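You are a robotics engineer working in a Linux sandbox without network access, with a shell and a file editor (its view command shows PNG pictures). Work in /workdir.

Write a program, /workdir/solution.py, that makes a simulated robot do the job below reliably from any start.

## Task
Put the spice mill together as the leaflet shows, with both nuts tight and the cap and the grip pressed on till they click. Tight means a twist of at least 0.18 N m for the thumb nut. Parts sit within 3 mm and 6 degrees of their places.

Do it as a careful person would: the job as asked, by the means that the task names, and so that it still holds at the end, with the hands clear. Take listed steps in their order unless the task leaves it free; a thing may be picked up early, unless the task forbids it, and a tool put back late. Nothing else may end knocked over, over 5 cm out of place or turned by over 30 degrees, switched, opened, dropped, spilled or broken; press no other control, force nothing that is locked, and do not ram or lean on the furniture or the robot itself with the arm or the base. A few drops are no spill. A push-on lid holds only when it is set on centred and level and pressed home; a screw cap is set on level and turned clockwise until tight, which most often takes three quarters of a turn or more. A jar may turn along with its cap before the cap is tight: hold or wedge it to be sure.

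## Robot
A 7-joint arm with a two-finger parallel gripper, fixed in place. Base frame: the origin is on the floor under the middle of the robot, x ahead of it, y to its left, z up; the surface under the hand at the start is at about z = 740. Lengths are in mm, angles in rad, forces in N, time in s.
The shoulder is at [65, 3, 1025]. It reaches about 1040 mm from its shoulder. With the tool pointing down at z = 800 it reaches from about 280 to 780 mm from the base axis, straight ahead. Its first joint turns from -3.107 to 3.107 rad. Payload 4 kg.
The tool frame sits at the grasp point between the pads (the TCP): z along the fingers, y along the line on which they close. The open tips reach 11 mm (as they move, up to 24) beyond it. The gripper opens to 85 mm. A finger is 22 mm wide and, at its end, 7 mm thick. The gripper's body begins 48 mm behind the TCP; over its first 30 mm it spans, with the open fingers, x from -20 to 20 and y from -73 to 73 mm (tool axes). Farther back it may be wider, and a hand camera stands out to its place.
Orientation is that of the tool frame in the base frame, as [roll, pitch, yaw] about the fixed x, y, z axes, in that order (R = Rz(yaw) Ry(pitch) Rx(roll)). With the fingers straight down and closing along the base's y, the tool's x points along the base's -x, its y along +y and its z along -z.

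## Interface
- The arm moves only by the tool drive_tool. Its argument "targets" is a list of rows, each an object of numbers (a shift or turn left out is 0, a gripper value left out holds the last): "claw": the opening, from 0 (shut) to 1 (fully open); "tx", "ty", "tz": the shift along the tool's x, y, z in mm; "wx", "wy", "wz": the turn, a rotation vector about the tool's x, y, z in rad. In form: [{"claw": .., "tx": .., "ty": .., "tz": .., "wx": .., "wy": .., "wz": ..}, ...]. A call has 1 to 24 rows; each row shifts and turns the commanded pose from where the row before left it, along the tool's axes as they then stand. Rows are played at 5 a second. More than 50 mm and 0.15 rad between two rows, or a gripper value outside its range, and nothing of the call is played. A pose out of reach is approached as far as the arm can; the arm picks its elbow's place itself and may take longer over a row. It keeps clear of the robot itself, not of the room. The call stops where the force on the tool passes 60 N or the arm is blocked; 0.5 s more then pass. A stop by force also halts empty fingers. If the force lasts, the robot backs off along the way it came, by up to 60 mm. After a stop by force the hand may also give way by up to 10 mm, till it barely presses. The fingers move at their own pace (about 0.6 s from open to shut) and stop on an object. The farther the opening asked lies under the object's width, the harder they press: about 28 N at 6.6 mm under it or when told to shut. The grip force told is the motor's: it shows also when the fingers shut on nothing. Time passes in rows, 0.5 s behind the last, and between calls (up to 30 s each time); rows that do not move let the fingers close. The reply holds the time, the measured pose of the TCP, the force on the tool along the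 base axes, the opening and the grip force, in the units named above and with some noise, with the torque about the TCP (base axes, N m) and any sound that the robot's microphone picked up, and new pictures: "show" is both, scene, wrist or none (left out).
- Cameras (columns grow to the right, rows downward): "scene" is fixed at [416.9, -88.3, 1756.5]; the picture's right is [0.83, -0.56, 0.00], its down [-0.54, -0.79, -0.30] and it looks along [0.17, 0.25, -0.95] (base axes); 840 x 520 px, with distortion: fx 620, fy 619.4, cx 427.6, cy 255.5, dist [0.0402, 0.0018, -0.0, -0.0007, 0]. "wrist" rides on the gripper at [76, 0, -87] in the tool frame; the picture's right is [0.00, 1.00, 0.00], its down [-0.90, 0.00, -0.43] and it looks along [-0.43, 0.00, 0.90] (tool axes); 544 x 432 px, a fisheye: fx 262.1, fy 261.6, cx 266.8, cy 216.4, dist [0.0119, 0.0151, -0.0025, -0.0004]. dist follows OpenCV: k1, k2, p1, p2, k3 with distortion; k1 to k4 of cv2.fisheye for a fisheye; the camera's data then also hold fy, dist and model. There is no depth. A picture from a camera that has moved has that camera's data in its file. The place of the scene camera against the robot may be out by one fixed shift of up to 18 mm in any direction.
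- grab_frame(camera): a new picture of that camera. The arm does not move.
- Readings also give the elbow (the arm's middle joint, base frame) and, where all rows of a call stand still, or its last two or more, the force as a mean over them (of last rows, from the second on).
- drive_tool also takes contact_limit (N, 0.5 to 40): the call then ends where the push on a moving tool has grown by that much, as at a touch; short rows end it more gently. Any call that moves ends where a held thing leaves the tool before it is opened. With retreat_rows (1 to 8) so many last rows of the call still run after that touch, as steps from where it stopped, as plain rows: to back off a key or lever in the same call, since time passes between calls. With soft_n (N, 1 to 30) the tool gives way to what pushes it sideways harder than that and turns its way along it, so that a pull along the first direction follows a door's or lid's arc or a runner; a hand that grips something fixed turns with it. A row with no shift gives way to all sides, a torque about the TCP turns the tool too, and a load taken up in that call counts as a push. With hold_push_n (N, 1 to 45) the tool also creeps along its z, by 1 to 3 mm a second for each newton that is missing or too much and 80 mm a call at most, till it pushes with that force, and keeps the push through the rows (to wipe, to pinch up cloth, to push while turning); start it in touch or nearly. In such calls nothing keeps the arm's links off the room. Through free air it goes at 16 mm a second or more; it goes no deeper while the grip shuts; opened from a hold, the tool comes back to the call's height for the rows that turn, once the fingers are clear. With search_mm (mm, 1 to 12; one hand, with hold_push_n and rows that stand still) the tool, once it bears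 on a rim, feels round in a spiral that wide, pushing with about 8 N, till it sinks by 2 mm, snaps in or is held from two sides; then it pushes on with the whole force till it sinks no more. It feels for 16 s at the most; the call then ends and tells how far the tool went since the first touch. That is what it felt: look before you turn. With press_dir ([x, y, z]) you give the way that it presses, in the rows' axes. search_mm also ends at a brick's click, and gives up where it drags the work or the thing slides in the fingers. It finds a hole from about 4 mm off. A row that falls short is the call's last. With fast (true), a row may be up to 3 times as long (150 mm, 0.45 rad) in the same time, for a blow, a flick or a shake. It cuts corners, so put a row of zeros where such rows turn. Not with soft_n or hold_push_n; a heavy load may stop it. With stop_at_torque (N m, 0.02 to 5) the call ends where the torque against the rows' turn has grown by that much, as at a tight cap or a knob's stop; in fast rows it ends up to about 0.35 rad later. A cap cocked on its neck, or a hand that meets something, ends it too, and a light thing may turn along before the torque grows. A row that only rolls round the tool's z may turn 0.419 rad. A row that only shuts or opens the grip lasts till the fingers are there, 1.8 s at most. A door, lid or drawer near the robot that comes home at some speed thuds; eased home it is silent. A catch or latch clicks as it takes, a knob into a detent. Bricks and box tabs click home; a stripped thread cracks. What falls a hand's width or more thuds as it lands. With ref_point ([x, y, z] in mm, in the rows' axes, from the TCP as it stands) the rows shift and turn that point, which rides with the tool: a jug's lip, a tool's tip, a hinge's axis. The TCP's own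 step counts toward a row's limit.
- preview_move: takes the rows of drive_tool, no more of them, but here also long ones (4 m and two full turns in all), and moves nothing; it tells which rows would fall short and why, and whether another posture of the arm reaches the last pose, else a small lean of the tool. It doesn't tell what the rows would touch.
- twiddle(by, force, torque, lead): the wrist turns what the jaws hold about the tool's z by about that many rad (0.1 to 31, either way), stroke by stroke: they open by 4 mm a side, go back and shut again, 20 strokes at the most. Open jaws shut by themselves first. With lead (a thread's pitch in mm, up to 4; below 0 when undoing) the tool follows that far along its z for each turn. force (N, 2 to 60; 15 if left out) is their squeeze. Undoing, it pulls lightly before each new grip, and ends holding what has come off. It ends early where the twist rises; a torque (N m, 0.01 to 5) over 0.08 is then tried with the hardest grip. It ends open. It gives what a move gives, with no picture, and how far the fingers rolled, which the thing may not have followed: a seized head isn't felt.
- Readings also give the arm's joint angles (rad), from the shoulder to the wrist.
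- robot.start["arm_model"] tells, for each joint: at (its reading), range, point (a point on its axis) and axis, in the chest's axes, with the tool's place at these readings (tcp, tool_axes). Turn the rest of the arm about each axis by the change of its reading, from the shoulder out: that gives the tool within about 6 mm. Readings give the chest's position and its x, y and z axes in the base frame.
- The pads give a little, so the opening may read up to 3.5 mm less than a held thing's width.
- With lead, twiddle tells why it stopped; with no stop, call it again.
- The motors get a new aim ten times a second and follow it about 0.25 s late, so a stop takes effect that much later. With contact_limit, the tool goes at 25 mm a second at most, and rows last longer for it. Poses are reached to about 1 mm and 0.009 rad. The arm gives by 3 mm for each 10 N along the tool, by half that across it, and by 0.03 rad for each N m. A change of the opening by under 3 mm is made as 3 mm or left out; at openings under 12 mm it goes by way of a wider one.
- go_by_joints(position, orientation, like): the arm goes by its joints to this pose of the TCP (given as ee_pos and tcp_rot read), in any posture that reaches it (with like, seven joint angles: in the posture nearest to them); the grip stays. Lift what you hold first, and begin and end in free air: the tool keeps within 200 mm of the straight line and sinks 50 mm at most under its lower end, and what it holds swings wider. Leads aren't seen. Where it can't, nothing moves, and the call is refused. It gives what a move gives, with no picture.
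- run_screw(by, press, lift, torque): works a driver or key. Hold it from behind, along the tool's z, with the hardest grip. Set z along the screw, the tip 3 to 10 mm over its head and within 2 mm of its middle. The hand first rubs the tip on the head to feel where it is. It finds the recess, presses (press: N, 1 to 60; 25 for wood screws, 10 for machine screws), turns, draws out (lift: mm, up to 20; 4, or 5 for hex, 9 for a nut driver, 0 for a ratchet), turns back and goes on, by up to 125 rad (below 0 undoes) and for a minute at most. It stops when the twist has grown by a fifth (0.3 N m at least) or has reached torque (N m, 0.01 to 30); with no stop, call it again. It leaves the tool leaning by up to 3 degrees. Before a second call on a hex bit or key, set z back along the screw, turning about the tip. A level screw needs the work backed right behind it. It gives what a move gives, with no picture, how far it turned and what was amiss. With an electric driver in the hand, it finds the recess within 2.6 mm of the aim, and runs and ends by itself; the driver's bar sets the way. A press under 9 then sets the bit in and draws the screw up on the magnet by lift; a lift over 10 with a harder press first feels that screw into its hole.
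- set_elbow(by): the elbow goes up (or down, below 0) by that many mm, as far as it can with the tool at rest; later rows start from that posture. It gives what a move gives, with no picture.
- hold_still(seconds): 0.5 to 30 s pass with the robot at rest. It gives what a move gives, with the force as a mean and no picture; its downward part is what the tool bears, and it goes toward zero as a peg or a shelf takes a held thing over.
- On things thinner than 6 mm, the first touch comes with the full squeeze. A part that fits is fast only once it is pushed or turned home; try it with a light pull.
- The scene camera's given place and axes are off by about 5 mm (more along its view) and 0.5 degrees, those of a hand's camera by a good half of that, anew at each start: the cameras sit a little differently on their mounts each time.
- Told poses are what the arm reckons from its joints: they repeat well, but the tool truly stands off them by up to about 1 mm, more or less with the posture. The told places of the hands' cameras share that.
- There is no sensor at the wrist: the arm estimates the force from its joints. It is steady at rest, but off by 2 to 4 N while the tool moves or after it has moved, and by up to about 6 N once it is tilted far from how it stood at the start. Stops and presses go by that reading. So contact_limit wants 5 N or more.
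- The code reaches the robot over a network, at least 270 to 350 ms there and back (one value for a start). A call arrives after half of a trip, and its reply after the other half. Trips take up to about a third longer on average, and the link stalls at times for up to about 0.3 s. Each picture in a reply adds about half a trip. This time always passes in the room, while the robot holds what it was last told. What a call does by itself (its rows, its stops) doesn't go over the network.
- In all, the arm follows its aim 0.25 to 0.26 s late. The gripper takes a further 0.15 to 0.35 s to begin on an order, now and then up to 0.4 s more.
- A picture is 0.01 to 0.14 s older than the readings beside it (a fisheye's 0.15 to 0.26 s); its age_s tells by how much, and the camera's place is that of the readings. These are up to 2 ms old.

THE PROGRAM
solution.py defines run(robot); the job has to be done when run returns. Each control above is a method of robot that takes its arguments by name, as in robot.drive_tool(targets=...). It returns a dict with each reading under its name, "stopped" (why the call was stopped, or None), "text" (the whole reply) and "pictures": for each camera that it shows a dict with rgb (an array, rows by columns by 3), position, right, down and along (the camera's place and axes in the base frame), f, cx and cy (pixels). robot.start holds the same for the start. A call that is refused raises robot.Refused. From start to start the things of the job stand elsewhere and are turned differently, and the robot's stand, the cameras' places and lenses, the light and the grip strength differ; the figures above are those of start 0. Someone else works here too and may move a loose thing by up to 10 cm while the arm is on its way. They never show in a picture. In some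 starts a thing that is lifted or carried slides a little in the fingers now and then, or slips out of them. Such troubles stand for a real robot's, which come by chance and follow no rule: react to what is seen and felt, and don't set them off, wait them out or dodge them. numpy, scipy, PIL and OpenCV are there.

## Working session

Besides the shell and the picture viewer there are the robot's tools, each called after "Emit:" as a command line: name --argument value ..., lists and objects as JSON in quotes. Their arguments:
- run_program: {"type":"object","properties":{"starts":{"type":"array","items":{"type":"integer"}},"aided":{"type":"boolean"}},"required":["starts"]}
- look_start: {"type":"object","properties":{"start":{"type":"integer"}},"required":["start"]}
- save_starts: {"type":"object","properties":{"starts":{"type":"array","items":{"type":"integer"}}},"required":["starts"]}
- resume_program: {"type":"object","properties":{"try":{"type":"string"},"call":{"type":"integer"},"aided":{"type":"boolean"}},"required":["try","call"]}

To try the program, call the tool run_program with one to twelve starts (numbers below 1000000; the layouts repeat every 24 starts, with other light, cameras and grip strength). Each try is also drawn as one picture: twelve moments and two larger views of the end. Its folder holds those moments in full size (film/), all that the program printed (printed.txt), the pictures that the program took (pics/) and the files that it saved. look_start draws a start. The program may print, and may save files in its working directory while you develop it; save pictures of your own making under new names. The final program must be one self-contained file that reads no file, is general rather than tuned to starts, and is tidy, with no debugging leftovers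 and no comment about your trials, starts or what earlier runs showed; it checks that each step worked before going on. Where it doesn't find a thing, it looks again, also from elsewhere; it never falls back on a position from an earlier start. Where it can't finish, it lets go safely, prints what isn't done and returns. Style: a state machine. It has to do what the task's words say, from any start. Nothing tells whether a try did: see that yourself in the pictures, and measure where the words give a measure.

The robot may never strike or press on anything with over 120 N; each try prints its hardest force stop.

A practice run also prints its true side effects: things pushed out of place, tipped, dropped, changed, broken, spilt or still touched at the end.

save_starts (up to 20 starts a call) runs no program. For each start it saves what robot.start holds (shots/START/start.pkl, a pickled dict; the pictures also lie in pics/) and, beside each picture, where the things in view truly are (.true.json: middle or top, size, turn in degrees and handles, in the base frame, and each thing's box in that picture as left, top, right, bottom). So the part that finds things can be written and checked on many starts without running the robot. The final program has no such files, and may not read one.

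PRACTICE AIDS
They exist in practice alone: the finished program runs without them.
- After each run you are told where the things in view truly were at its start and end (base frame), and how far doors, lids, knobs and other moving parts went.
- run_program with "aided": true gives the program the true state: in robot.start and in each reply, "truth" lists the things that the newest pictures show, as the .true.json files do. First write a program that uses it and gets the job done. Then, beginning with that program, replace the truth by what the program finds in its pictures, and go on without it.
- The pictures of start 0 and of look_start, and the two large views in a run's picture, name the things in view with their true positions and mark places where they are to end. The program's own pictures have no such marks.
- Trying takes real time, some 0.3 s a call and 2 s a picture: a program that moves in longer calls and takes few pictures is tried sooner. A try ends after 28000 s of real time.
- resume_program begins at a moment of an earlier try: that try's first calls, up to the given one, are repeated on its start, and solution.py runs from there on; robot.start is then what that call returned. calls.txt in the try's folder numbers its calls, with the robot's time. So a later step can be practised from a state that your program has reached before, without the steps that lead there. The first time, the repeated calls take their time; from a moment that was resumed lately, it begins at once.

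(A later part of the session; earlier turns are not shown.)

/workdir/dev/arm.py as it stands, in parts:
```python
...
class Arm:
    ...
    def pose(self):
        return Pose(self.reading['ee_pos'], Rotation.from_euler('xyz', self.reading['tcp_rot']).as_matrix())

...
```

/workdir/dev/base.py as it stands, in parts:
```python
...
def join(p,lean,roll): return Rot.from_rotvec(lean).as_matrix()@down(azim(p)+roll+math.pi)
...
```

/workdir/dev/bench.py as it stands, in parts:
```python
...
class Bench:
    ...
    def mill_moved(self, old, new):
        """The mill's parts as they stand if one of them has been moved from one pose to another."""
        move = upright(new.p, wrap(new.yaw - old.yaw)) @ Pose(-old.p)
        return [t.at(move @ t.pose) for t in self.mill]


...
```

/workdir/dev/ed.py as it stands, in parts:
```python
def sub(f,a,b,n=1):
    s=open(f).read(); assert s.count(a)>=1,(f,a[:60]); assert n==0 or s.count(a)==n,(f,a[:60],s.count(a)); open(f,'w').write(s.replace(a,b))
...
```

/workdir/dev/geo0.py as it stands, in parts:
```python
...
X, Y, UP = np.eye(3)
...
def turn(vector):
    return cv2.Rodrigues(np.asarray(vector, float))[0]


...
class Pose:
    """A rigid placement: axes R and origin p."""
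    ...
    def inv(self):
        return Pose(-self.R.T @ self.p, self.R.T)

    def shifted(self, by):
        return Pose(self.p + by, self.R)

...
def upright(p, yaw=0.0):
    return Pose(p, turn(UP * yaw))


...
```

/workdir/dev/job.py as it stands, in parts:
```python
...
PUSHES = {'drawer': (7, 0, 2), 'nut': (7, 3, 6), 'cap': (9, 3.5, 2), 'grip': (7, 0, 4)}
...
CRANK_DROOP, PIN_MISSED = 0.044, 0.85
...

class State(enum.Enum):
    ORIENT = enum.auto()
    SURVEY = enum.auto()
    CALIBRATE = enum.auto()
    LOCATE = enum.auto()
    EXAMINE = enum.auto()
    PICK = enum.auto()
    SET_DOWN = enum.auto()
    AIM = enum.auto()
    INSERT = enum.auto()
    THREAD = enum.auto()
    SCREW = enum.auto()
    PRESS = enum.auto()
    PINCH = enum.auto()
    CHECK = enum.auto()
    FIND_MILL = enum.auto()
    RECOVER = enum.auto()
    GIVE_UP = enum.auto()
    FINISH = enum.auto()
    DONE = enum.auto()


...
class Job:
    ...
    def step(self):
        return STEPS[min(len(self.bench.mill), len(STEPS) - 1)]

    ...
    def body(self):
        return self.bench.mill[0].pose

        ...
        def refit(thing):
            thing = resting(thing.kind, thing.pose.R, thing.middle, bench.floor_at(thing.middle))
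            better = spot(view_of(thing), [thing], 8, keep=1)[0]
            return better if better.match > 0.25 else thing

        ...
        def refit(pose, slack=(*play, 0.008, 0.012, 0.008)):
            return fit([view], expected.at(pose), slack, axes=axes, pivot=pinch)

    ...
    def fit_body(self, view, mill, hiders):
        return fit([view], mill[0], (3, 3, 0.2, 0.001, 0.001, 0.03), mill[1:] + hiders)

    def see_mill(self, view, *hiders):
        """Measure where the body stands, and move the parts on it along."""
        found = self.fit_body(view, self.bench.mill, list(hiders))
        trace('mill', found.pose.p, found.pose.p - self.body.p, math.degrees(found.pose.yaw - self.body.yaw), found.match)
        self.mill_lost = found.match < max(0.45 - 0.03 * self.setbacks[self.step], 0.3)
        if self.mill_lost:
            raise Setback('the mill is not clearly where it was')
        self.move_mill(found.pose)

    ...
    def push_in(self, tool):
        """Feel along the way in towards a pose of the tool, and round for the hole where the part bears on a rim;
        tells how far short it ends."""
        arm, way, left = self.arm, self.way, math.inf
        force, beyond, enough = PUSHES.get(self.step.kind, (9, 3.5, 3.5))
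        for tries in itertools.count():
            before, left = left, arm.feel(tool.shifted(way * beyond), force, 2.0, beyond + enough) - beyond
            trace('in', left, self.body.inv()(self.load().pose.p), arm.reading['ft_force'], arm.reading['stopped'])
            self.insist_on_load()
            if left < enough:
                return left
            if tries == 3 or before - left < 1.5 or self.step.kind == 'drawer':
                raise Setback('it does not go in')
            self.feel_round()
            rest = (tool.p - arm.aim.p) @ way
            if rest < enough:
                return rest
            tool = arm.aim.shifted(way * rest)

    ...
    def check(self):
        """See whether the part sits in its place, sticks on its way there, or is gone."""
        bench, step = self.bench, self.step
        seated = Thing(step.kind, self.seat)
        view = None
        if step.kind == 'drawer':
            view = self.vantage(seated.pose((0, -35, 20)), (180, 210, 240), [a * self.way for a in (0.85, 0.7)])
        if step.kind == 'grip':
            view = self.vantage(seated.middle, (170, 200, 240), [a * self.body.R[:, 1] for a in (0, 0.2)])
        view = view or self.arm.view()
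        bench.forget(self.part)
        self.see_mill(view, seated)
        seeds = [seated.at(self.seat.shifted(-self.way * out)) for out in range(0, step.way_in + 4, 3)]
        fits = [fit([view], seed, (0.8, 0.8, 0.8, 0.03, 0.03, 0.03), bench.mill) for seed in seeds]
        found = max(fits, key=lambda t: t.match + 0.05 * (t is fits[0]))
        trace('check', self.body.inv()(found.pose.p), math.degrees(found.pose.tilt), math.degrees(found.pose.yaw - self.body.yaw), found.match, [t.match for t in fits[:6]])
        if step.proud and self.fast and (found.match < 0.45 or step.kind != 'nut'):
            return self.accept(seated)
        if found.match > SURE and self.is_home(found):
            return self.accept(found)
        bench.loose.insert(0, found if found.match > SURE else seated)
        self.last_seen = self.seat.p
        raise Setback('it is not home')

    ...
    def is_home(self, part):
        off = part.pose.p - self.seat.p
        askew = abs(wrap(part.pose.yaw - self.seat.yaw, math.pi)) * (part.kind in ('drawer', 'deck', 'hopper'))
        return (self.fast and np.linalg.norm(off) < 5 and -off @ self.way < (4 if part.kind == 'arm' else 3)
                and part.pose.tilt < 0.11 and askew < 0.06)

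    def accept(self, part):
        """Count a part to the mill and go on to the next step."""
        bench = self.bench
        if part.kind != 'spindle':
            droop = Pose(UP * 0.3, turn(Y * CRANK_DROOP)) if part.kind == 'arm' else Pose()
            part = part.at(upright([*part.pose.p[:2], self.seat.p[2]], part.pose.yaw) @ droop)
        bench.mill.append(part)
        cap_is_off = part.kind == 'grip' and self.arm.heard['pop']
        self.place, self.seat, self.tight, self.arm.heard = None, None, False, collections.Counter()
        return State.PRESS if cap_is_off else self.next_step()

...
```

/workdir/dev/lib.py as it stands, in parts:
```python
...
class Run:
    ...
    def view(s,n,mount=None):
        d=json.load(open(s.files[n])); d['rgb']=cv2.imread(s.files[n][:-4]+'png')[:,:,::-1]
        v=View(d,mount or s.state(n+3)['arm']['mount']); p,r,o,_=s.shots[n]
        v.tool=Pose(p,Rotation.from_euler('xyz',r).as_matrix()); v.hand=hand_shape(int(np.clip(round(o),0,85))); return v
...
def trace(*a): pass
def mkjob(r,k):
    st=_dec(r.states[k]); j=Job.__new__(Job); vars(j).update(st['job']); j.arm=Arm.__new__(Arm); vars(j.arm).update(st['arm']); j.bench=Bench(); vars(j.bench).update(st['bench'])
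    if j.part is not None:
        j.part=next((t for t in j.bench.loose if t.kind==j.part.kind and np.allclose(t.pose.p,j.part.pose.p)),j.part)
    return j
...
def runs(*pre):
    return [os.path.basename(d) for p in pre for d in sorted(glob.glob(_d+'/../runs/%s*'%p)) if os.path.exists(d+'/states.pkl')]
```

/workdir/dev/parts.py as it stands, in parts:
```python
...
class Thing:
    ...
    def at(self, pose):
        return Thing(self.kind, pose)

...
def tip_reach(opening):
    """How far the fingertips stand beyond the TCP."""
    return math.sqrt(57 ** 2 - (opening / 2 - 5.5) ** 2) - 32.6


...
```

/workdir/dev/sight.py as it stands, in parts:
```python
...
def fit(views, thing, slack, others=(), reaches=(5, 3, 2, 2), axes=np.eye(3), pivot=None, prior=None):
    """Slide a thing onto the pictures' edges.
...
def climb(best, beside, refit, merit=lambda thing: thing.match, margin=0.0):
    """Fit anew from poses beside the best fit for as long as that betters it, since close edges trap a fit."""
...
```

```bash
cd /workdir/dev; cat bench.py; cat t46.py
```

```text
# ---------------------------------------------------------------- the table

TABLE = 740.0
# The heights of the mill's flat tops, on which a part that falls may stay.
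LEDGES = (13.5, 70, 82, 95, 146)


class Bench:
    """What is known to stand on the table: the trays, the spindle's socket, the loose parts, and the mill from its
    body up; also where the step's part has been looked for, and grasped at, in vain."""

    def __init__(self):
        self.trays, self.sockets, self.loose, self.mill = {}, [], [], []
        self.false_leads, self.foiled = [], []

    def things(self, but=None):
        return [t for t in self.loose + self.mill if t is not but]

    def forget(self, thing):
        self.loose = [t for t in self.loose if t is not thing]

    def points(self, but=None):
        rims = [t.pose(t.shape.edge_points) for t in self.trays.values()]
        return np.vstack(rims + [t.points for t in self.things(but) + self.sockets])

    @property
    def frame(self):
        """Midway between the trays, with x pointing away from the robot."""
        a, b = (t.pose.p for t in self.trays.values())
        ahead = np.cross(a - b, UP)
        return upright([*(a + b)[:2] / 2, TABLE], heading(ahead * (ahead @ a)))

    def floor_at(self, P):
        P = np.asarray(P, float)[..., :2]
        on_tray = [np.all(abs((P - t.pose.p[:2]) @ t.pose.R[:2, :2]) < t.shape.hi[:2], axis=-1)
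                   for t in self.trays.values()]
        return TABLE + TRAY_FLOOR * np.any(on_tray, axis=0)

    def covers(self, P):
        """Whether points lie over the part of the table that is worked on, in front of the leaflet."""
        if len(self.trays) < 2:
            return (P[..., 0] > 0) & (np.linalg.norm(P[..., :2], axis=-1) > 350)
        x, y, _ = np.moveaxis(self.frame.inv()(P), -1, 0)
        return (x > -420) & (x < 150) & (abs(y) < 620)

    def grid(self, centre, radius, size):
        steps = spread(-radius, radius, size)
        P = np.array([[centre[0] + x, centre[1] + y, 0] for x in steps for y in steps if math.hypot(x, y) < radius])
        P[:, 2] = self.floor_at(P)
        return P[self.covers(P)]

    def room(self, bulk, pose, points):
        """How far a bulk at a pose stays from the points, the table and the leaflet, up to 20 mm."""
        corners = pose(bulk.corners)
        x, _, z = self.frame.inv()(corners).T
        return min(bulk.gap(pose.inv()(points)), (corners[:, 2] - self.floor_at(corners)).min(),
                   (160 + 0.6 * z - x).min())

    def search(self, view, kind, ways, centre, radius):
        """The best of the sightings, or None."""
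        fits = self.sightings(view, kind, ways, centre, radius)
        for body, rise in itertools.product(self.mill[:1], LEDGES):
            fits += self.sightings(view, kind, ways, body.pose.p, 110, rise)
        for thing, share in zip(fits, self.novelty(view, fits)):
            thing.match *= share
        return self.likeliest([view], fits, self.things())

    def novelty(self, view, fits):
        """For each fit, from 0 to 1, how far its match stands without the edges that known things account for."""
        trays = [t for t in self.trays.values() if all(t.kind != thing.kind for thing in fits)]
        known = [edge_support(view, t, self.things(but=t)) for t in self.things() + trays if fits]
        for thing in fits:
            uv, normal, support = edge_support(view, thing, self.things())
            own = np.ones(len(uv), bool)
            for pixels, normals, _ in known:
                own &= ~((np.linalg.norm(uv[:, None] - pixels, axis=2) < 3) & (abs(normal @ normals.T) > 0.9)).any(1)
            usual = support.sum() / max(len(support), 1) + 1e-9
            yield min((support[own].sum() / usual + 5) / (own.sum() + 5), 1.0) ** 2

    def sightings(self, view, kind, ways, centre, radius, rise=0.0):
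        """Fits in a picture of a kind of thing that rests near a centre, raised by `rise`, and is not known yet."""
        shape, others = SHAPES[kind], self.things() + self.sockets * (kind != 'spindle')
        size = 80 if np.ptp([shape.lo, shape.hi], axis=0)[:2].max() > 90 else 40
        paint = 'brown' if kind == 'body' else collections.Counter(shape.skin_paints).most_common(1)[0][0]
        probes = np.array([[x, y, shape.middle[2]] for x in spread(-0.6, 0.6, 0.05) * size
                           for y in spread(-0.6, 0.6, 0.05) * size])
        cells = self.grid(centre, radius, size) + UP * rise
        cells = [cell for cell in cells[view.shows(cells)]
                 if (1.2 * size) ** 2 * sample(view.paints[paint], view.pixels(cell + probes)).mean()
                 > min(0.1 * shape.radius ** 2, 0.3 * size ** 2)]
        fits = []
        for R in ways:
            seeds = [t for cell in cells for t in headings(view, resting(kind, R, cell, cell[2]))]
            rough = (t for _, t in sorted((slide(view, t, 0.6 * size) for t in seeds), key=lambda s: -s[0]))
            rough = (t for t in rough if self.covers(t.middle) and share_shown(view, t, others) > 0.4)
            seeds = [resting(kind, t.pose.R, t.middle, self.floor_at(t.middle) + rise)
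                     for t in itertools.islice(rough, 40)]
            fits += [t for t in spot(view, seeds, 8, others, keep=4) if not any(t.overlaps(o) for o in others)
                     and (not rise or any(t.touches(o) for o in others))]
        for thing in fits:
            thing.match *= ramp(share_shown(view, thing, others), 0.3, 0.7) * paint_match(view, thing, others)
        return [t for t in fits if all(np.linalg.norm(t.middle - p) > 12 for p in self.false_leads)]

    def on_floor(self, thing):
        return -1 < (thing.points[:, 2] - self.floor_at(thing.points)).min() < 2

    def likeliest(self, views, fits, others):
        """Of several fits, the one that accounts for the most edges; upright and borne by something are favoured."""
        def evidence(thing):
            length = sum(len(seen_edges(view, thing, others)[0]) for view in views)
            favour = 1.25 if thing.pose.tilt < 0.1 else 1 + 0.08 * thing.pose.R[2, 2]
            borne = self.on_floor(thing) or any(thing.touches(o) for o in others)
            return (thing.match - 0.25) * length ** 0.75 * favour * (1 if borne else 0.7)

        return max(fits, key=evidence, default=None)

    def fit_askew(self, views, rough):
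        """The best fit of a thing that may lie any way round, raised or tilted on something, near a rough sighting."""
        others = self.things(but=rough)

        def turned(R):
            return rough.at(Pose(rough.middle - R @ rough.shape.middle, R))

        def rocked(thing, angle):
            return [thing.at(thing.pose.turned(a * axis, thing.middle)) for axis in np.eye(3) for a in (-angle, angle)]

        def refit(thing):
            return fit(views, thing, (5, 5, 5, 0.15, 0.15, 0.15), others, (6, 4, 3, 2))

        turns = [turn(UP * yaw) @ R for R in rests(rough.kind) for yaw in spread(0, 2 * math.pi, 0.2)]
        turns += list(Rotation.random(900 if rough.kind in REPEATS else 250, random_state=0).as_matrix())
        span, near = 16 + 0.15 * rough.shape.radius, 3 + 0.1 * rough.shape.radius
        pool = unlike([float_about(views, turned(R), span, TABLE, 2) for R in turns], 30)
        for angle, most in ((0.22, 20), (0.15, 14), (0.08, 10)):
            pool += [t for thing in pool for t in rocked(thing, angle)]
            pool = unlike([float_about(views, thing, near, TABLE) for thing in pool], most)
        fits = [refit(thing) for thing in [rough] + pool]
        best = self.likeliest(views, fits, others)
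        centre = best.pose(best.shape.skin_points.mean(0))
        flips = [best.at(best.pose.turned(math.pi * axis, centre)) for axis in best.pose.R.T]
        fits += [refit(float_about(views, flip, near, TABLE)[1]) for flip in flips]
        best = self.likeliest(views, fits, others)
        return self.settled(climb(best, lambda t: rocked(t, min(5 / t.shape.radius, 0.25)), refit))

    def settled(self, thing):
        """A fit that is nearly flat on the floor made exactly so, and a round thing spun till its y axis is level."""
        pose, axis = thing.pose, thing.pose.R[:, 2]
        if thing.kind not in REPEATS:
            pose = Pose(pose.p, turn(UP * heading(axis)) @ turn(Y * pose.tilt))
        if abs(axis[2]) > 0.997 and self.on_floor(thing):
            R = swing(axis, UP * axis[2]) @ pose.R
            pose = resting(thing.kind, R, thing.middle, self.floor_at(thing.middle)).pose
        return Thing(thing.kind, pose, thing.match)

    def mill_moved(self, old, new):
        """The mill's parts as they stand if one of them has been moved from one pose to another."""
        move = upright(new.p, wrap(new.yaw - old.yaw)) @ Pose(-old.p)
        return [t.at(move @ t.pose) for t in self.mill]


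# ---------------------------------------------------------------- grasps

# Where the pads meet a part: the point midway between them, the width there, half the height that they can
# touch, how far below the point the tips go, the direction in which they close (None: any across its axis)
# and how far out of level that may be.
Hold = collections.namedtuple('Hold', 'point width band depth across banks', defaults=(None, (0.0,)))
BANKS = (0.0, -0.1, 0.1, -0.2, 0.2, -0.3, 0.3)
LEANS = (0.0, *(s * a for a in (0.08, 0.15, 0.22, 0.3, 0.4, 0.55, 0.7, 0.85, 1.0) for s in (-1, 1)))
HOLDS = {
    'body': [Hold((0, 0, 54), 58, 14, 14, Y)],
    'drawer': [Hold((0, -41.5, 19.8), 17.5, 5, 15, X)],
    'deck': [Hold((x, 0, 6), 64, 6, 4.6, X) for x in (-49.9, 49.9)],
    'ring': [Hold((0, 0, 15), 54, 5, 3.6)],
    'spindle': [Hold((0, 0, 66), 9.8, 12, 11)],
    'hopper': [Hold((0, 0, 35), 57.9, 9, 13)],
    'nut': [Hold((0, 0, 9.5), 25.3, 5, 7)],
    'cover': [Hold((0, 0, 4), 58, 4, 2.6)],
    'collar': [Hold((0, 0, 4.85), 23.8, 4.85, 3.45)],
    'arm': [Hold((0, 0, 4.85), 21.8, 4.85, 3.45, Y)],
    'cap': [Hold((0, 0, 6.5), 17.9, 6.5, 4.5)],
    'grip': [Hold((0, 0, 23.6), 28, 6, 14)],
}
# Holds that are good only for moving a part to a free spot.
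SPARE_HOLDS = {
    'drawer': [hold for side in (-1, 1) for hold in (Hold((26 * side, 0, 24), 50.3, 10, 10, Y),
                                                     Hold((48.5 * side, 0, 26), 4.7, 8, 10, X))],
    'deck': [Hold((0, 0, 6), 58.2, 6, 4.6, Y)],
    'arm': [Hold((36, 0, 4.45), 11.5, 4.45, 3, Y, BANKS), Hold((CRANK, 0, 15), 5.8, 4, 4),
            Hold((36, 0, 4.45), 8.9, 2, 6, UP)],
    **{kind: [Hold(SHAPES[kind].middle, SHAPES[kind].hi[2], 2, 8, UP, BANKS)]
       for kind in ('ring', 'nut', 'cover', 'collar', 'cap', 'grip')},
}
TIP_ROOM = 1.4

# A grasp: the tool's pose, the part's pose in the tool once the fingers have closed, and the hold.
Grasp = collections.namedtuple('Grasp', 'tool held hold')
Plan = collections.namedtuple('Plan', 'grasp opening goal')


def backed_off(tool, by):
    return tool.shifted(-by * tool.R[:, 2])


def alike(kind, pose):
    """The poses in which a part looks the same as in this one."""
    repeats = REPEATS.get(kind, 24)
    return [pose @ upright((0, 0, 0), 2 * math.pi * k / repeats) for k in range(repeats)]


def grasps(part, hold, floor):
    """The ways to close the fingers on a part's hold with their tips above the floor and the part's own foot."""
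    point, axis, tip = part.pose(hold.point), part.pose.R[:, 2], tip_reach(hold.width)
    if hold.across is not None:
        closings = [side * part.pose.R @ hold.across for side in (-1, 1)]
    elif abs(axis[2]) > 0.8:
        closings = [part.pose.R @ level(a) for a in np.arange(24) * math.pi / 12]
    else:
        closings = [side * turn(axis * bank) @ unit(np.cross(UP, axis)) for side in (-1, 1) for bank in BANKS]
    corners = np.array([[x, y, tip] for x in (-11, 11) for y in (-hold.width / 2 - 5, hold.width / 2 + 5)])
    band = point + np.outer(spread(-hold.band, hold.band, 0.5), axis)
    slants = [(lean, 0) for lean in LEANS] + [(lean, 9) for lean in LEANS if abs(lean) > 0.6 and axis[2] < -0.8]
    for y, (lean, further), bank in itertools.product([y for y in closings if abs(y[2]) < 0.4], slants, hold.banks):
        up = unit(UP - y * y[2])
        z = turn(y * lean) @ -up
        deep = Pose(point + z * (hold.depth - tip + further), np.array([np.cross(y, z), y, z]).T)
        if z @ axis < -0.3:
            sunk = -hold.depth - ((deep(corners) - point) @ axis).min() - 3 * (axis[2] < 0.8)
            deep = deep.shifted(axis * max(sunk, 0))
        banked = deep.turned(deep.R[:, 0] * bank, point)
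        least = max(floor + TIP_ROOM - banked(corners)[:, 2].min(), 0) / up[2]
        for shallower in np.arange(0, max(hold.depth - 2, 1), 3):
            square, tool = (pose.shifted(up * (least + shallower)) for pose in (deep, banked))
            x, _, depth = square.inv()(band).T
            if np.count_nonzero((abs(x) < 10) & (depth < tip - (2 if shallower else 0.7))) < 6:
                break
            awkwardness = abs(lean) + 1.5 * (abs(bank) + abs(y[2])) + 0.1 * shallower + 0.03 * further
            yield Grasp(tool, square.inv() @ part.pose, hold), awkwardness


def plan_move(arm, bench, part, goals, steepest, holds):
    """The handiest grasp by which a part can be set at one of the goals, with the tool leaning `steepest` at most."""
    others = bench.points(but=part)
    everything = np.vstack([others, part.points])
    present_roll = arm.lean_and_roll(arm.aim)[1]
    goal_ups = np.array([goal.R[2] for goal in goals])

    def fits(tool):
        return all(arm.reaches(pose) for pose in (tool, backed_off(tool, 55), tool.shifted(UP * 20)))

    def foiled(tool):
        return sum(np.linalg.norm(tool.p - old.p) < 8 and abs(tool.R[:, 1] @ old.R[:, 1]) > 0.85
                   and tool.R[:, 2] @ old.R[:, 2] > 0.98 for old in bench.foiled)

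    def crowding(room):
        return 0.03 * max(12 - room, 0) if room > 0.8 else math.inf

    def room_for(tool, opening, points):
        hand = hand_shape(round(opening))
        return min(hand.gap(tool.inv()(points)), bench.room(hand, tool, points[:0]) * 8)

    def goals_for(grasp):
        _, bank, down = (goal_ups @ grasp.held.R.T).T
        return [goals[k] for k in np.flatnonzero((abs(bank) < 0.06) & (-down >= math.cos(steepest)))]

    def best_goal(grasp, opening):
        options = []
        for goal in goals_for(grasp):
            tool = goal @ grasp.held.inv()
            if room_for(tool, opening, others[:0]) > 0.8 and fits(tool):
                lean, roll = arm.lean_and_roll(tool)
                room = min(room_for(tool, o, others) for o in (grasp.hold.width, opening))
                options.append((crowding(room) + 0.12 * abs(roll) + 0.3 * np.linalg.norm(lean), goal))
        return min(options, key=lambda o: o[0], default=(math.inf, None))

    queue = []
    for hold in holds:
        for grasp, awkwardness in grasps(part, hold, bench.floor_at(part.pose(hold.point))):
            if goals_for(grasp):
                roll = arm.lean_and_roll(grasp.tool)[1]
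                cost = awkwardness + 0.1 * abs(roll) + 0.02 * abs(roll - present_roll) + 0.5 * foiled(grasp.tool)
                queue.append((cost, len(queue), grasp, None))
    heapq.heapify(queue)
    while queue:
        cost, index, grasp, opening = heapq.heappop(queue)
        if opening:
            price, goal = best_goal(grasp, opening)
            if price < math.inf:
                return Plan(grasp, opening, goal)
        elif fits(grasp.tool):
            closed = room_for(grasp.tool, grasp.hold.width, others)
            price, opening = min((crowding(min(closed, room_for(grasp.tool, o, everything))) + extra, o)
                                 for o, extra in ((grasp.hold.width + 18, 0), (grasp.hold.width + 9, 0.05)))
            if price < math.inf:
                heapq.heappush(queue, (cost + price, index, grasp, opening))
    return None
from lib import *
import sys
# see_mill with neighbours: where does it differ from the plain fit?
for name in runs(*sys.argv[1:]):
    r=Run(name); ks=list(r.states); ms=[]
    for i,k in enumerate(ks[:-1]):
        if k[1] not in('AIM','CHECK'): continue
        j=mkjob(r,k); ns=[n for n in r.files if k[0]<=n<=ks[i+1][0]]
        if not ns or not j.bench.mill or abs(np.linalg.det(j.body.R)-1)>1e-2: continue
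        v=r.view(max(ns)); j2=mkjob(r,ks[i+1])
        if k[1]=='AIM':
            if j2.held is None: continue
            hid=[Thing(j.step.kind,v.tool@j2.held)]
        else: hid=[Thing(j.step.kind,j.seat)]
        b=j.bench; f=j.fit_body(v,b.mill,hid); ms.append(f.match)
        if f.match<0.66:
            t=time.time()
            def beside(t): return [t.pose.shifted(t.pose.R@d) for d in [(x,0,0) for x in(-6,-3,3,6)]+[(0,y,0) for y in(-6,-3,3,6)]]+[t.pose.turned(UP*a) for a in(-0.05,0.05)]
            g=climb(f,beside,lambda p:j.fit_body(v,b.mill_moved(j.body,p),hid),margin=0.03)
            if g is not f: print(name,max(ns),k[1],j.step.kind,'%.2f -> %.2f'%(f.match,g.match),f.pose.inv()(g.pose.p),'%.2f'%math.degrees(g.pose.yaw-f.pose.yaw),'%.1fs'%(time.time()-t),flush=True)
    print(name,'min %.2f'%min(ms),'n<0.66:',sum(m<0.66 for m in ms),flush=True)
```

```bash
cd /workdir/dev; cat arm.py; grep -n "def climb" -A18 sight.py; cat ed.py mk.py
```

```text
# ---------------------------------------------------------------- the arm

WRIST, FOREARM, UPPER_ARM = 309.5, 314.4, 420.8
LONGEST_SPAN = 720.0
LENS, SIGHT = np.array([76.0, 0.0, -87.0]), np.array([-0.43, 0.0, 0.90])
STILL = {'tx': 0.0}


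class Setback(Exception):
    """A step did not go as it should."""


class Arm:
    """Drives the tool and keeps the pose that it was last told to take.

    An orientation is told as a lean away from straight down and a roll, which is 0 with the camera on the far side.
    """

    def __init__(self, robot):
        start = robot.start
        self.robot, self.reading, self.mount = robot, start, Pose()
        self.heard = collections.Counter()
        self.aim = self.pose
        first, second = start['arm_model']['point'][:2]
        self.shoulder = Pose(start['chest position'], np.transpose(start['chest axes']))([*first[:2], second[2]])

    @property
    def pose(self):
        return Pose(self.reading['ee_pos'], Rotation.from_euler('xyz', self.reading['tcp_rot']).as_matrix())

    @property
    def opening(self):
        return int(np.clip(round(self.reading['opening']), 0, 85))

    @property
    def at_limit(self):
        return 'out of reach' in self.reading.get('text', '')

    @property
    def twisted(self):
        """Whether the arm is far from its plain posture."""
        joints = np.abs(self.reading['joint angles'])
        return joints[2] > 1.2 or joints[4] > 2.0 or joints[6] > 2.9 or abs(self.lean_and_roll(self.pose)[1]) > 2.6

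    def azimuth(self, p):
        return heading(p - self.shoulder)

    def lean_and_roll(self, pose):
        lean = turn_of(swing(-UP, pose.R[:, 2]))
        return lean, wrap(heading(turn(-lean) @ pose.R[:, 0]) - self.azimuth(pose.p))

    def posed(self, p, lean, roll):
        return Pose(p, turn(lean) @ turn(UP * (self.azimuth(p) + roll)) @ np.diag([1.0, -1.0, -1.0]))

    def wrist(self, pose):
        return pose.p - WRIST * pose.R[:, 2] - self.shoulder

    def reaches(self, pose):
        """Whether the arm can take a pose with its elbow up and its wrist joints clear of their stops."""
        wrist = self.wrist(pose)
        span = np.linalg.norm(wrist)
        if not 255 < span <= LONGEST_SPAN or abs(self.lean_and_roll(pose)[1]) > 2.4:
            return False
        side = level(heading(wrist) + math.pi / 2)
        bend = math.acos((span ** 2 + FOREARM ** 2 - UPPER_ARM ** 2) / (2 * span * FOREARM))
        forearm = turn(side * bend) @ wrist / span
        hinge = np.cross(forearm, pose.R[:, 2])
        x, y, _ = (hinge * np.sign(hinge @ side) + 0.3 * side) @ pose.R
        return abs(math.atan2(x, -y)) < 2.5 and angle_between(forearm, pose.R[:, 2]) < 1.85

    def drawn_in(self, pose):
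        """The pose, brought towards the shoulder's axis as far as it is out of reach."""
        wrist = self.wrist(pose)
        excess = math.hypot(*wrist[:2]) - math.sqrt(LONGEST_SPAN ** 2 - wrist[2] ** 2)
        return pose.shifted(-level(heading(wrist)) * max(excess, 0.0))

    def path(self, poses, step=45.0):
        """Poses a row apart along straight lines through the given ones, without the first."""
        path = []
        for a, b in zip(poses[:-1], poses[1:]):
            (lean0, roll0), (lean1, roll1) = self.lean_and_roll(a), self.lean_and_roll(b)
            for n in itertools.count(max(1, math.ceil(np.linalg.norm(b.p - a.p) / step))):
                leg = [self.posed(a.p + (b.p - a.p) * f, lean0 + (lean1 - lean0) * f, roll0 + (roll1 - roll0) * f)
                       for f in np.linspace(0, 1, n + 1)]
                if all(np.linalg.norm(turn_of(u.R.T @ v.R)) < 0.14 for u, v in zip(leg[:-1], leg[1:])):
                    break
            path += leg[1:]
        return path

    def send(self, control, **arguments):
        self.reading = getattr(self.robot, control)(**arguments)
        self.heard.update(re.findall('[a-z]+', self.reading.get('heard') or ''))

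    def follow(self, path, opening=None, still=0, show=None, **options):
        """Play a path; tells why it stopped early, or None."""
        poses = [self.aim] + list(path) + [path[-1] if path else self.aim] * still
        steps = [a.inv() @ b for a, b in zip(poses[:-1], poses[1:])]
        rows = [dict(zip(('tx', 'ty', 'tz', 'wx', 'wy', 'wz'), np.round(np.r_[s.p, turn_of(s.R)], 6).tolist()))
                for s in steps]
        if opening is not None:
            rows[0]['claw'] = float(np.clip(opening / 85, 0, 1))
        for first in range(0, len(rows), 24):
            picture = {'show': show} if show and first + 24 >= len(rows) else {}
            self.send('drive_tool', targets=rows[first:first + 24], **options, **picture)
            if self.reading['stopped'] or self.at_limit:
                self.aim = self.pose
                return self.reading['stopped'] or 'the arm has come to a limit'
        self.aim = poses[-1]
        trace('lag', self.pose.p - self.aim.p, turn_of(self.pose.R @ self.aim.R.T), self.reading['ft_force'], np.linalg.norm(self.wrist(self.aim))) if not options and np.linalg.norm(self.pose.p - self.aim.p) > 4 else None
        strayed = self.aim.inv() @ self.pose
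        if still and not options and (np.linalg.norm(strayed.p) > 2.5 or np.linalg.norm(turn_of(strayed.R)) > 0.02):
            self.aim = self.pose
        return None

    def run(self, path, **options):
        """Play a path that nothing should stop."""
        stopped = self.follow(path, **options)
        if stopped:
            raise Setback(stopped)

    def go(self, *poses, step=45.0, **options):
        self.run(self.path([self.aim, *poses], step), **options)

    def feel(self, pose, force, step=5.0, enough=1.0):
        """Move straight towards a pose until something pushes back with `force`; tells how far short it ends.

        The force reading is noisy, so a touch more than `enough` short counts only if a second try gets no further.
        """
        way, short = unit(pose.p - self.aim.p), math.inf
        while True:
            path = self.path([self.aim, pose], step)
            leg, before = path[:23], short
            stopped = self.follow(leg, still=1, contact_limit=force)
            if stopped and 'as much as was asked' not in stopped:
                raise Setback(stopped)
            short = (pose.p - self.pose.p) @ way
            touch = Pose(pose.p - way * short, min(leg, key=lambda p: np.linalg.norm(p.p - self.pose.p)).R)
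            if stopped:
                self.aim = touch
            elif (self.aim.p - touch.p) @ way > 1.5 and np.dot(self.reading['ft_force'], way) < -4:
                self.go(touch)
            elif len(leg) == len(path):
                return short
            if short <= enough or before - short < 1.0:
                return short

    def approach(self, pose, way, legs, force=9.0):
        """Feel along a direction towards a pose, taking out the arm's following error at each of the given
        distances before it; tells whether the way was free."""
        for left in legs:
            stop = pose.shifted(-way * left)
            short = self.feel(stop, force, 6.0 if left > 4 else 3.0)
            trace('leg', left, self.pose.p - stop.p, self.reading['ft_force'])
            if (stop.p - self.aim.p) @ way > 2.5 or short > 12:
                return False
            if not self.reading['stopped']:
                self.aim = self.aim.shifted(self.pose.p - stop.p)
        return True

    def grip(self, opening):
        self.send('drive_tool', targets=[{'claw': float(np.clip(opening / 85, 0, 1))}])

    def call(self, control, **arguments):
        """Use a control that moves the tool in its own way."""
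        self.send(control, **arguments)
        self.aim = self.pose

    def rise(self, z):
        self.follow(self.path([self.aim, self.drawn_in(self.aim.shifted(UP * max(z - self.aim.p[2], 0)))]), still=1)

    def straighten(self, azimuth):
        """Take the plain posture, elbow up and tool down, well above the table."""
        home = self.posed(self.shoulder + 400 * level(azimuth) - 20 * UP, np.zeros(3), 0.0)
        self.call('go_by_joints', position=home.p.tolist(), like=[azimuth, 0.3, 0.0, 1.7, 0.0, 1.1, 0.0],
                  orientation=Rotation.from_matrix(home.R).as_euler('xyz').tolist())

    def unwind(self):
        """Roll the hand about its own axis until its joint is well within its range."""
        joint = self.reading['joint angles'][6]
        angles = np.linspace(0, joint - np.clip(joint, -0.8, 0.8), 9)[1:]
        self.run([self.aim.turned(self.aim.R[:, 2] * angle) for angle in angles], still=1)

    def view(self):
        """The wrist camera's picture from where the tool stands."""
        if 'wrist' not in self.reading.get('pictures', {}):
            self.run([], still=2, show='wrist')
        view = View(self.reading['pictures']['wrist'], self.mount)
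        view.tool, view.hand = self.pose, hand_shape(self.opening)
        return view

    def viewpoint(self, target, distance, lean, roll):
        """The tool's pose that has the camera's axis run through a target at the given distance."""
        R = self.posed(target, lean, roll).R
        return Pose(target - R @ (LENS + distance * SIGHT), R)
343:def climb(best, beside, refit, merit=lambda thing: thing.match, margin=0.0):
344-    """Fit anew from poses beside the best fit for as long as that betters it, since close edges trap a fit."""
345-    for _ in range(4):
346-        trial = max(map(refit, beside(best)), key=merit)
347-        gain = merit(trial) - merit(best)
348-        if gain > margin:
349-            best = trial
350-        if gain < margin + 0.02:
351-            break
352-    return best
353-
354-
355-RESTING = (20, 20, 0.3, 0.001, 0.001, 0.5)
356-
357-
358-def spot(view, seeds, span, others=(), keep=3):
359-    """The best fits, best first, of things that rest within `span` of the seeds."""
360-    scored = sorted((slide(view, seed, span) for seed in seeds), key=lambda s: -s[0])
361-    chosen = []
def sub(f,a,b,n=1):
    s=open(f).read(); assert s.count(a)>=1,(f,a[:60]); assert n==0 or s.count(a)==n,(f,a[:60],s.count(a)); open(f,'w').write(s.replace(a,b))
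def between(f,a,b,new):
    s=open(f).read(); i=s.index(a); j=s.index(b,i); open(f,'w').write(s[:i]+new+s[j:])
import sys,pickle,base64,glob,re
src=''.join(open(f).read() for f in ('geo0.py','parts.py','sight.py','arm.py','bench.py','job.py'))
if sys.argv[1:2]==['final']:
    src=''.join(l for l in src.splitlines(True) if not l.lstrip().startswith('trace('))
else:
    res=''
    if len(sys.argv)>2 and sys.argv[1]!='exp':
        S=pickle.load(open(glob.glob('../runs/%s*/states.pkl'%sys.argv[1])[0],'rb'))[0]
        keys=[k for k in S if k[0]==int(sys.argv[2]) and (len(sys.argv)<4 or k[1]==sys.argv[3])]; print(keys)
        res=base64.b64encode(pickle.dumps((keys[0][0],S[keys[0]]))).decode()
    src+='\nRESUME=%r\n'%res+open('devtail.py').read()
if sys.argv[1:2]==['exp']: src+=open(sys.argv[2]).read()
open('../solution.py','w').write(src)
```

```bash
cd /workdir/dev; sed -n 588,602p job.py; cat lib.py; cat tr.sh; ls ../ | head -30; ls ../tries 2>/dev/null | tail -12
```

```text
            self.untwist()
            return State.FIND_MILL if self.mill_lost else State.LOCATE
        bench.forget(self.part)
        placed = resting(kind, goal.R, self.part.middle, TABLE)
        found = spot(arm.view(), [placed], 10, bench.things())[0]
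        trace('body', found.pose.p, found.pose.p - placed.pose.p, found.match)
        if found.match < SURE:
            raise Setback('it is not where it was put')
        bench.mill.append(found)
        return State.LOCATE

    def aim(self):
        """Bring the part beside its seat and measure both in one picture."""
        bench, step = self.bench, self.step
        aside = UP * 12 if step.kind == 'drawer' else self.body.R[:, 1] * -50
import pickle, json, glob, time, os
_d=os.path.dirname(os.path.abspath(__file__))
for _f in ('geo0.py','parts.py','sight.py','arm.py','bench.py','job.py'):
    if os.path.exists(_d+'/'+_f): exec(compile(open(_d+'/'+_f).read(),_f,'exec'))
np.set_printoptions(precision=2,suppress=True,linewidth=170)
NAMES={'spice mill body':'body','spice catcher':'drawer','mill deck':'deck','grinding ring':'ring','grinding spindle':'spindle','brass hopper':'hopper','hopper cover':'cover','red collar':'collar','crank arm':'arm','thumb nut':'nut','spindle cap':'cap','crank grip':'grip','blue mill tray':'blue tray','teal mill tray':'teal tray'}
def loadpics(run,cam='wrist'):
    out={}
    for f in sorted(glob.glob(_d+'/../runs/%s*/pics/*_%s.png'%(run,cam))):
        d=json.load(open(f[:-3]+'json')); d['rgb']=cv2.imread(f)[:,:,::-1]; out[int(f.split('/')[-1].split('_')[0])]=d
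    return out
from mont import montage
CAM=Pose(LENS,square_up(np.array([[0,1,0],[-0.902,0,-0.4315],[-0.4315,0,0.902]]).T))
def wview(pic,mount=None,opening=85):
    v=View(pic,mount); v.tool=v.told@CAM.inv(); v.hand=hand_shape(opening); return v
def truth(i):
    return [t for t in json.load(open(_d+'/../shots/%d/pics/000_scene.true.json'%(i%24)))['things'] if t['name'] in NAMES]
def overlay(v,things,scale=3,crop=True,others=(),pad=12):
    im=cv2.resize(v.rgb[:,:,::-1].clip(0,255).astype(np.uint8),None,fx=scale,fy=scale,interpolation=cv2.INTER_CUBIC); U=[]
    for t in things:
        P,T=seen_edges(v,t,[o for o in list(things)+list(others) if o is not t]); uv=v.pixels(t.pose(P)); U.append(uv)
        for u in uv: cv2.circle(im,tuple(np.round((u+0.5)*scale-0.5).astype(int)),1,(0,255,0),-1)
    U=np.vstack(U) if U else []
    if crop and len(U):
        lo=(np.maximum(U.min(0)-pad,0)*scale).astype(int); hi=((U.max(0)+pad)*scale).astype(int); im=im[lo[1]:hi[1],lo[0]:hi[0]]
    return im[::-1,::-1].copy()
exec(open(_d+'/devtail.py').read().split('_STATES = {}')[0].replace('np.set_printoptions','(lambda **k:0)'))
class Run:
    def __init__(s,name):
        s.dir=(glob.glob(_d+'/../runs/'+name.rstrip('*'))+glob.glob(_d+'/../runs/%s'%name))[0]; s.states,s.shots,s.truth=pickle.load(open(s.dir+'/states.pkl','rb'))
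        s.files={}
        for f in sorted(glob.glob(s.dir+'/pics/*_wrist.json')):
            if f.endswith('true.json'): continue
            d=json.load(open(f))
            for n,sh in s.shots.items():
                if np.allclose(sh[3],d['position'],atol=0.06) and n not in s.files: s.files[n]=f; break
    def state(s,n):
        k=[k for k in s.states if k[0]<=n][-1]; return _dec(s.states[k])
    def view(s,n,mount=None):
        d=json.load(open(s.files[n])); d['rgb']=cv2.imread(s.files[n][:-4]+'png')[:,:,::-1]
        v=View(d,mount or s.state(n+3)['arm']['mount']); p,r,o,_=s.shots[n]
        v.tool=Pose(p,Rotation.from_euler('xyz',r).as_matrix()); v.hand=hand_shape(int(np.clip(round(o),0,85))); return v
    def true(s,n):
        return [t for t in s.truth[n] if t['name'] in NAMES]
def trace(*a): pass
def mkjob(r,k):
    st=_dec(r.states[k]); j=Job.__new__(Job); vars(j).update(st['job']); j.arm=Arm.__new__(Arm); vars(j.arm).update(st['arm']); j.bench=Bench(); vars(j.bench).update(st['bench'])
    if j.part is not None:
        j.part=next((t for t in j.bench.loose if t.kind==j.part.kind and np.allclose(t.pose.p,j.part.pose.p)),j.part)
    return j
@functools.lru_cache(None)
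def layout(i):
    T={}
    for d in glob.glob(_d+'/../shots/*'):
        if int(d.split('/')[-1])%24==i%24:
            for f in glob.glob(d+'/pics/*.true.json'):
                ts=[t for t in json.load(open(f))['things'] if t['name'] in NAMES]
                for k in set(t['name'] for t in ts):
                    got=[t for t in ts if t['name']==k]
                    if len(got)>len(T.get(NAMES[k],[])): T[NAMES[k]]=got
    return T
def runs(*pre):
    return [os.path.basename(d) for p in pre for d in sorted(glob.glob(_d+'/../runs/%s*'%p)) if os.path.exists(d+'/states.pkl')]
#!/bin/bash
# tr.sh run [from-pattern] : compact trace
d=../runs/$1; [ -d $d ] || d=$(ls -d ../runs/$1* | head -1)
sed -n "/${2:-LOCATE body}/,\$p" $d/trace.txt | grep -v -E "${X:-search [a-z]+ (\(|None)|leg |== (PICK|AIM|INSERT|CHECK|SET_DOWN|RECOVER|LOCATE)|stopped: |\] pull}" | sed -E 's/stopped in row [0-9]+: the force on the tool changed by as much as was asked.*/TOUCH/; s/. stopped in row 3: it sank and bears again, or is held from two sides; the commanded pose is now the measured one/SANK/; s/the tool went since the first touch://; s/  +/ /g; s/\[ /[/g; s/ cpu=.*//' | cut -c1-${W:-160}
__pycache__
dev
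pics
runs
shots
solution.py
start0
```

```bash
cd /workdir/dev; for f in geo0 parts sight arm bench job; do cp $f.py ${f}_d.txt; done
cat > e1.py <<'E'
from ed import *
sub('job.py',"""        seeds = [seated.at(self.seat.shifted(-self.way * out)) for out in range(0, step.way_in + 4, 3)]
        fits = [fit([view], seed, (0.8, 0.8, 0.8, 0.03, 0.03, 0.03), bench.mill) for seed in seeds]
        found = max(fits, key=lambda t: t.match + 0.05 * (t is fits[0]))
""","""        homes = [drooped(self.seat, angle) for angle in (0, 0.06, 0.12) if step.kind == 'arm' or not angle]
        seeds = homes + [self.seat.shifted(-self.way * out) for out in range(3, step.way_in + 4, 3)]
        fits = [fit([view], seated.at(pose), (0.8, 0.8, 0.8, 0.03, 0.03, 0.03), bench.mill) for pose in seeds]
        found = max(fits, key=lambda t: t.match + 0.05 * (t in fits[:len(homes)]))
""")
sub('job.py',"""        return (self.fast and np.linalg.norm(off) < 5 and -off @ self.way < (4 if part.kind == 'arm' else 3)
                and part.pose.tilt < 0.11 and askew < 0.06)
""","""        rise, tilt = (4, 0.2) if part.kind == 'arm' else (3, 0.11)
        return self.fast and np.linalg.norm(off) < 5 and -off @ self.way < rise and part.pose.tilt < tilt and askew < 0.06
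""")
sub('job.py',"""            droop = Pose(UP * 0.3, turn(Y * CRANK_DROOP)) if part.kind == 'arm' else Pose()
            part = part.at(upright([*part.pose.p[:2], self.seat.p[2]], part.pose.yaw) @ droop)
""","""            pose = upright([*part.pose.p[:2], self.seat.p[2]], part.pose.yaw)
            part = part.at(drooped(pose, CRANK_DROOP) if part.kind == 'arm' else pose)
""")
sub('job.py',"""class State(enum.Enum):""","""def drooped(pose, angle):
    \"\"\"The crank's pose when its far end hangs down by an angle and lifts its hub a little.\"\"\"
    return pose @ Pose(UP * 9 * angle, turn(Y * angle))


class State(enum.Enum):""")
sub('job.py',"""        found = self.fit_body(view, self.bench.mill, list(hiders))
        trace('mill',""","""        def refit(pose):
            return self.fit_body(view, self.bench.mill_moved(self.body, pose), list(hiders))

        def beside(body):
            shifts = [upright(by * axis, 0) for by in (-6, -3, 3, 6) for axis in (X, Y)]
            return [body.pose @ move for move in shifts + [upright((0, 0, 0), a) for a in (-0.05, 0.05)]]

        found = refit(self.body)
        if found.match < 0.66:
            found = climb(found, beside, refit, margin=0.05)
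        trace('mill',""")
E
python e1.py; grep -n "^X, Y\|^UP\|^Y\b\|^X\b" geo0.py; grep -n "class Thing" -A22 parts.py sight.py | head -40; grep -h "load\| in \|SETBACK\|search the\|search" ../runs/030*/trace.txt | grep -B3 -A3 "does not go in" | cut -c1-170 | head -40
```

```text
15:X, Y, UP = np.eye(3)
parts.py:74:class Thing:
parts.py-75-    """A shape at a pose, with how well the last picture bore that pose out."""
parts.py-76-
parts.py-77-    def __init__(self, kind, pose, match=0.0):
parts.py-78-        self.kind, self.shape, self.pose, self.match = kind, SHAPES[kind], pose, match
parts.py-79-
parts.py-80-    def at(self, pose):
parts.py-81-        return Thing(self.kind, pose)
parts.py-82-
parts.py-83-    @property
parts.py-84-    def middle(self):
parts.py-85-        return self.pose(self.shape.middle)
parts.py-86-
parts.py-87-    @functools.cached_property
parts.py-88-    def points(self):
parts.py-89-        return self.pose(np.vstack([self.shape.edge_points, self.shape.skin_points[::3]]))
parts.py-90-
parts.py-91-    def holds(self, P):
parts.py-92-        return self.shape.inside(self.pose.inv()(P))
parts.py-93-
parts.py-94-    def overlaps(self, other):
parts.py-95-        return other.holds(self.pose(self.shape.skin_points - 1.5 * self.shape.skin_normals)).mean() > 0.04
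parts.py-96-
[168] in 3.60 [ -0.92  -0.48 149.4 ] (0.50, 0.70, 2.00) stopped in row 4: the force on the tool changed by as much as was asked; the commanded pose now lies on the row's 
[169] search the tool went since the first touch: [0.6, 2.0, 0.0] [ -2.87   0.09 149.5 ]
[171] in 3.70 [ -2.61  -0.   149.5 ] (0.80, 0.90, 0.70) stopped in row 5: the force on the tool changed by as much as was asked; the commanded pose now lies on the row's 
[171] SETBACK it does not go in 
[174] load [0.12 0.31 0.06] [ 0.  0. -0.] 0.57
[179] in 3.53 [ -1.54  -0.38 149.33] (1.40, 1.00, 1.60) stopped in row 5: the force on the tool changed by as much as was asked; the commanded pose now lies on the row's 
[180] search the tool went since the first touch: [1.1, -1.0, 0.0] [ -0.58   1.02 149.33]
[182] in 3.53 [ -0.67   0.94 149.33] (1.50, 1.40, 1.10) stopped in row 5: the force on the tool changed by as much as was asked; the commanded pose now lies on the row's 
[182] SETBACK it does not go in 
[185] load [ 0.06 -0.22  0.32] [ 0.  0. -0.] 0.60
[199] load [-0.12  0.39 -1.78] [ 0. -0. -0.] 0.57
[203] in 1.82 [ -1.03   0.18 147.61] (0.30, 1.40, 3.10) stopped in row 20: the force on the tool changed by as much as was asked; the commanded pose now lies on the row's
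--
[394] stopped: drive_tool stopped in row 3: it sank and bears again, or is held from two sides; the commanded pose is now the measured one
[394] search the tool went since the first touch: [-0.3, 2.3, -0.4] | stopped in row 3: it sank and bears again, or is held from two sides; the commanded pose is now the 
[396] in 9.56 [  0.79   1.   165.35] (1.60, -0.40, -0.30) stopped in row 5: the force on the tool changed by as much as was asked; the commanded pose now lies on the row'
[396] SETBACK it does not go in 
[399] load [-0.7   0.49 -0.14] [ 0. -0. -0.] 0.75
```

```bash
cd /workdir/dev; cat > e2.py <<'E'
from ed import *
sub('job.py',"""        tells how far short it ends.\"\"\"
        arm, way, left = self.arm, self.way, math.inf
        force, beyond, enough = PUSHES.get(self.step.kind, (9, 3.5, 3.5))
""","""        tells how far short it ends. Fingertips that stand out below the part touch down before it does.\"\"\"
        arm, way, left = self.arm, self.way, math.inf
        force, beyond, enough = PUSHES.get(self.step.kind, (9, 3.5, 3.5))
        tips = self.held.inv()(UP * tip_reach(self.plan.grasp.hold.width))
        enough += np.clip(-tips[2], 0, 4.5)
""")
sub('job.py',"""        return self.fast and np.linalg.norm(off) < 5 and -off @ self.way < rise and part.pose.tilt < tilt and askew < 0.06
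""","""        return (self.fast and np.linalg.norm(off) < 5 and -off @ self.way < rise
                and part.pose.tilt < tilt and askew < 0.06)
""")
E
python e2.py
cat > t47.py <<'E'
from lib import *
import sys
for name in runs(*sys.argv[1:]):
    r=Run(name); ks=list(r.states); out=[]
    for i,k in enumerate(ks[:-1]):
        if k[1]=='INSERT':
            j=mkjob(r,k); t=j.held.inv()(UP*tip_reach(j.plan.grasp.hold.width))[2]
            if t<0.5: out.append('%s %.1f'%(j.step.kind,t))
        if k[1]=='CHECK':
            j=mkjob(r,k)
            if j.step.kind!='arm': continue
            ns=[n for n in r.files if n<=ks[i+1][0]]
            v=r.view(max(ns)); j.arm.view=lambda v=v:v
            b0=j.body; seat=j.seat
            def trace(*a):
                if a[0]=='check': out.append('| arm %s tilt %.1f yaw %.1f m %.2f'%(a[1],a[2],a[3],a[4]))
            import lib; lib.trace=trace
            try: j.check(); out.append('ok')
            except Setback as e: out.append(str(e))
    print(name,' '.join(out),flush=True)
E
time python t47.py 030 029
```

```text
030_start244 collar 0.1 | arm [  1.06  -0.11 157.28] tilt 7.5 yaw -1.7 m 0.68 ok
030_start245 cover 0.3 collar -0.5 | arm [ -0.61  -1.21 156.88] tilt 4.1 yaw 0.3 m 0.70 ok
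030_start246 collar -3.3 collar -3.3 | arm [ -0.21   1.44 156.9 ] tilt 6.5 yaw -0.0 m 0.76 ok
030_start247 collar -0.2 | arm [ -0.07  -0.01 157.81] tilt 7.8 yaw -0.2 m 0.70 ok
030_start248 arm 0.3 | arm [ -0.07   1.47 157.64] tilt 7.5 yaw 0.9 m 0.70 ok
030_start249 nut 0.3 collar -1.0 | arm [ -0.81   0.8  157.81] tilt 4.9 yaw 1.0 m 0.76 ok
030_start250 arm -0.3 | arm [  0.77   1.97 157.57] tilt 7.2 yaw -1.4 m 0.74 ok
030_start251 cover 0.5 collar 0.1 | arm [  0.89   0.54 157.56] tilt 7.7 yaw 0.1 m 0.78 ok
029_start236 collar -3.4 collar -3.2 collar 0.5 arm -0.1 | arm [ -0.81   1.16 157.17] tilt 7.1 yaw 0.5 m 0.74 ok cap 0.4
029_start237 arm -0.1 | arm [ -0.79  -0.48 157.65] tilt 7.6 yaw 0.7 m 0.73 ok
029_start238 collar -0.8 | arm [  0.95   0.53 157.37] tilt 7.9 yaw -0.3 m 0.82 ok
029_start239 deck 0.2 nut 0.3 collar -0.3 | arm [ -1.99  -0.19 157.98] tilt 8.0 yaw -0.4 m 0.71 ok
029_start240 | arm [  0.47   0.37 157.89] tilt 7.9 yaw -0.0 m 0.76 ok
029_start241 | arm [ -0.89   0.99 158.02] tilt 4.8 yaw 0.2 m 0.73 ok
029_start242 | arm [ -1.21  -0.37 157.54] tilt 7.6 yaw -0.3 m 0.72 ok
029_start243 collar 0.5 arm 0.5 | arm [ -1.59   0.26 157.83] tilt 7.9 yaw -0.0 m 0.76 ok
real	0m8.533s
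user	0m8.441s
sys	0m0.189s
```

```bash
cd /workdir/dev; python mk.py; python -m py_compile ../solution.py && echo ok
```

```text
ok
```

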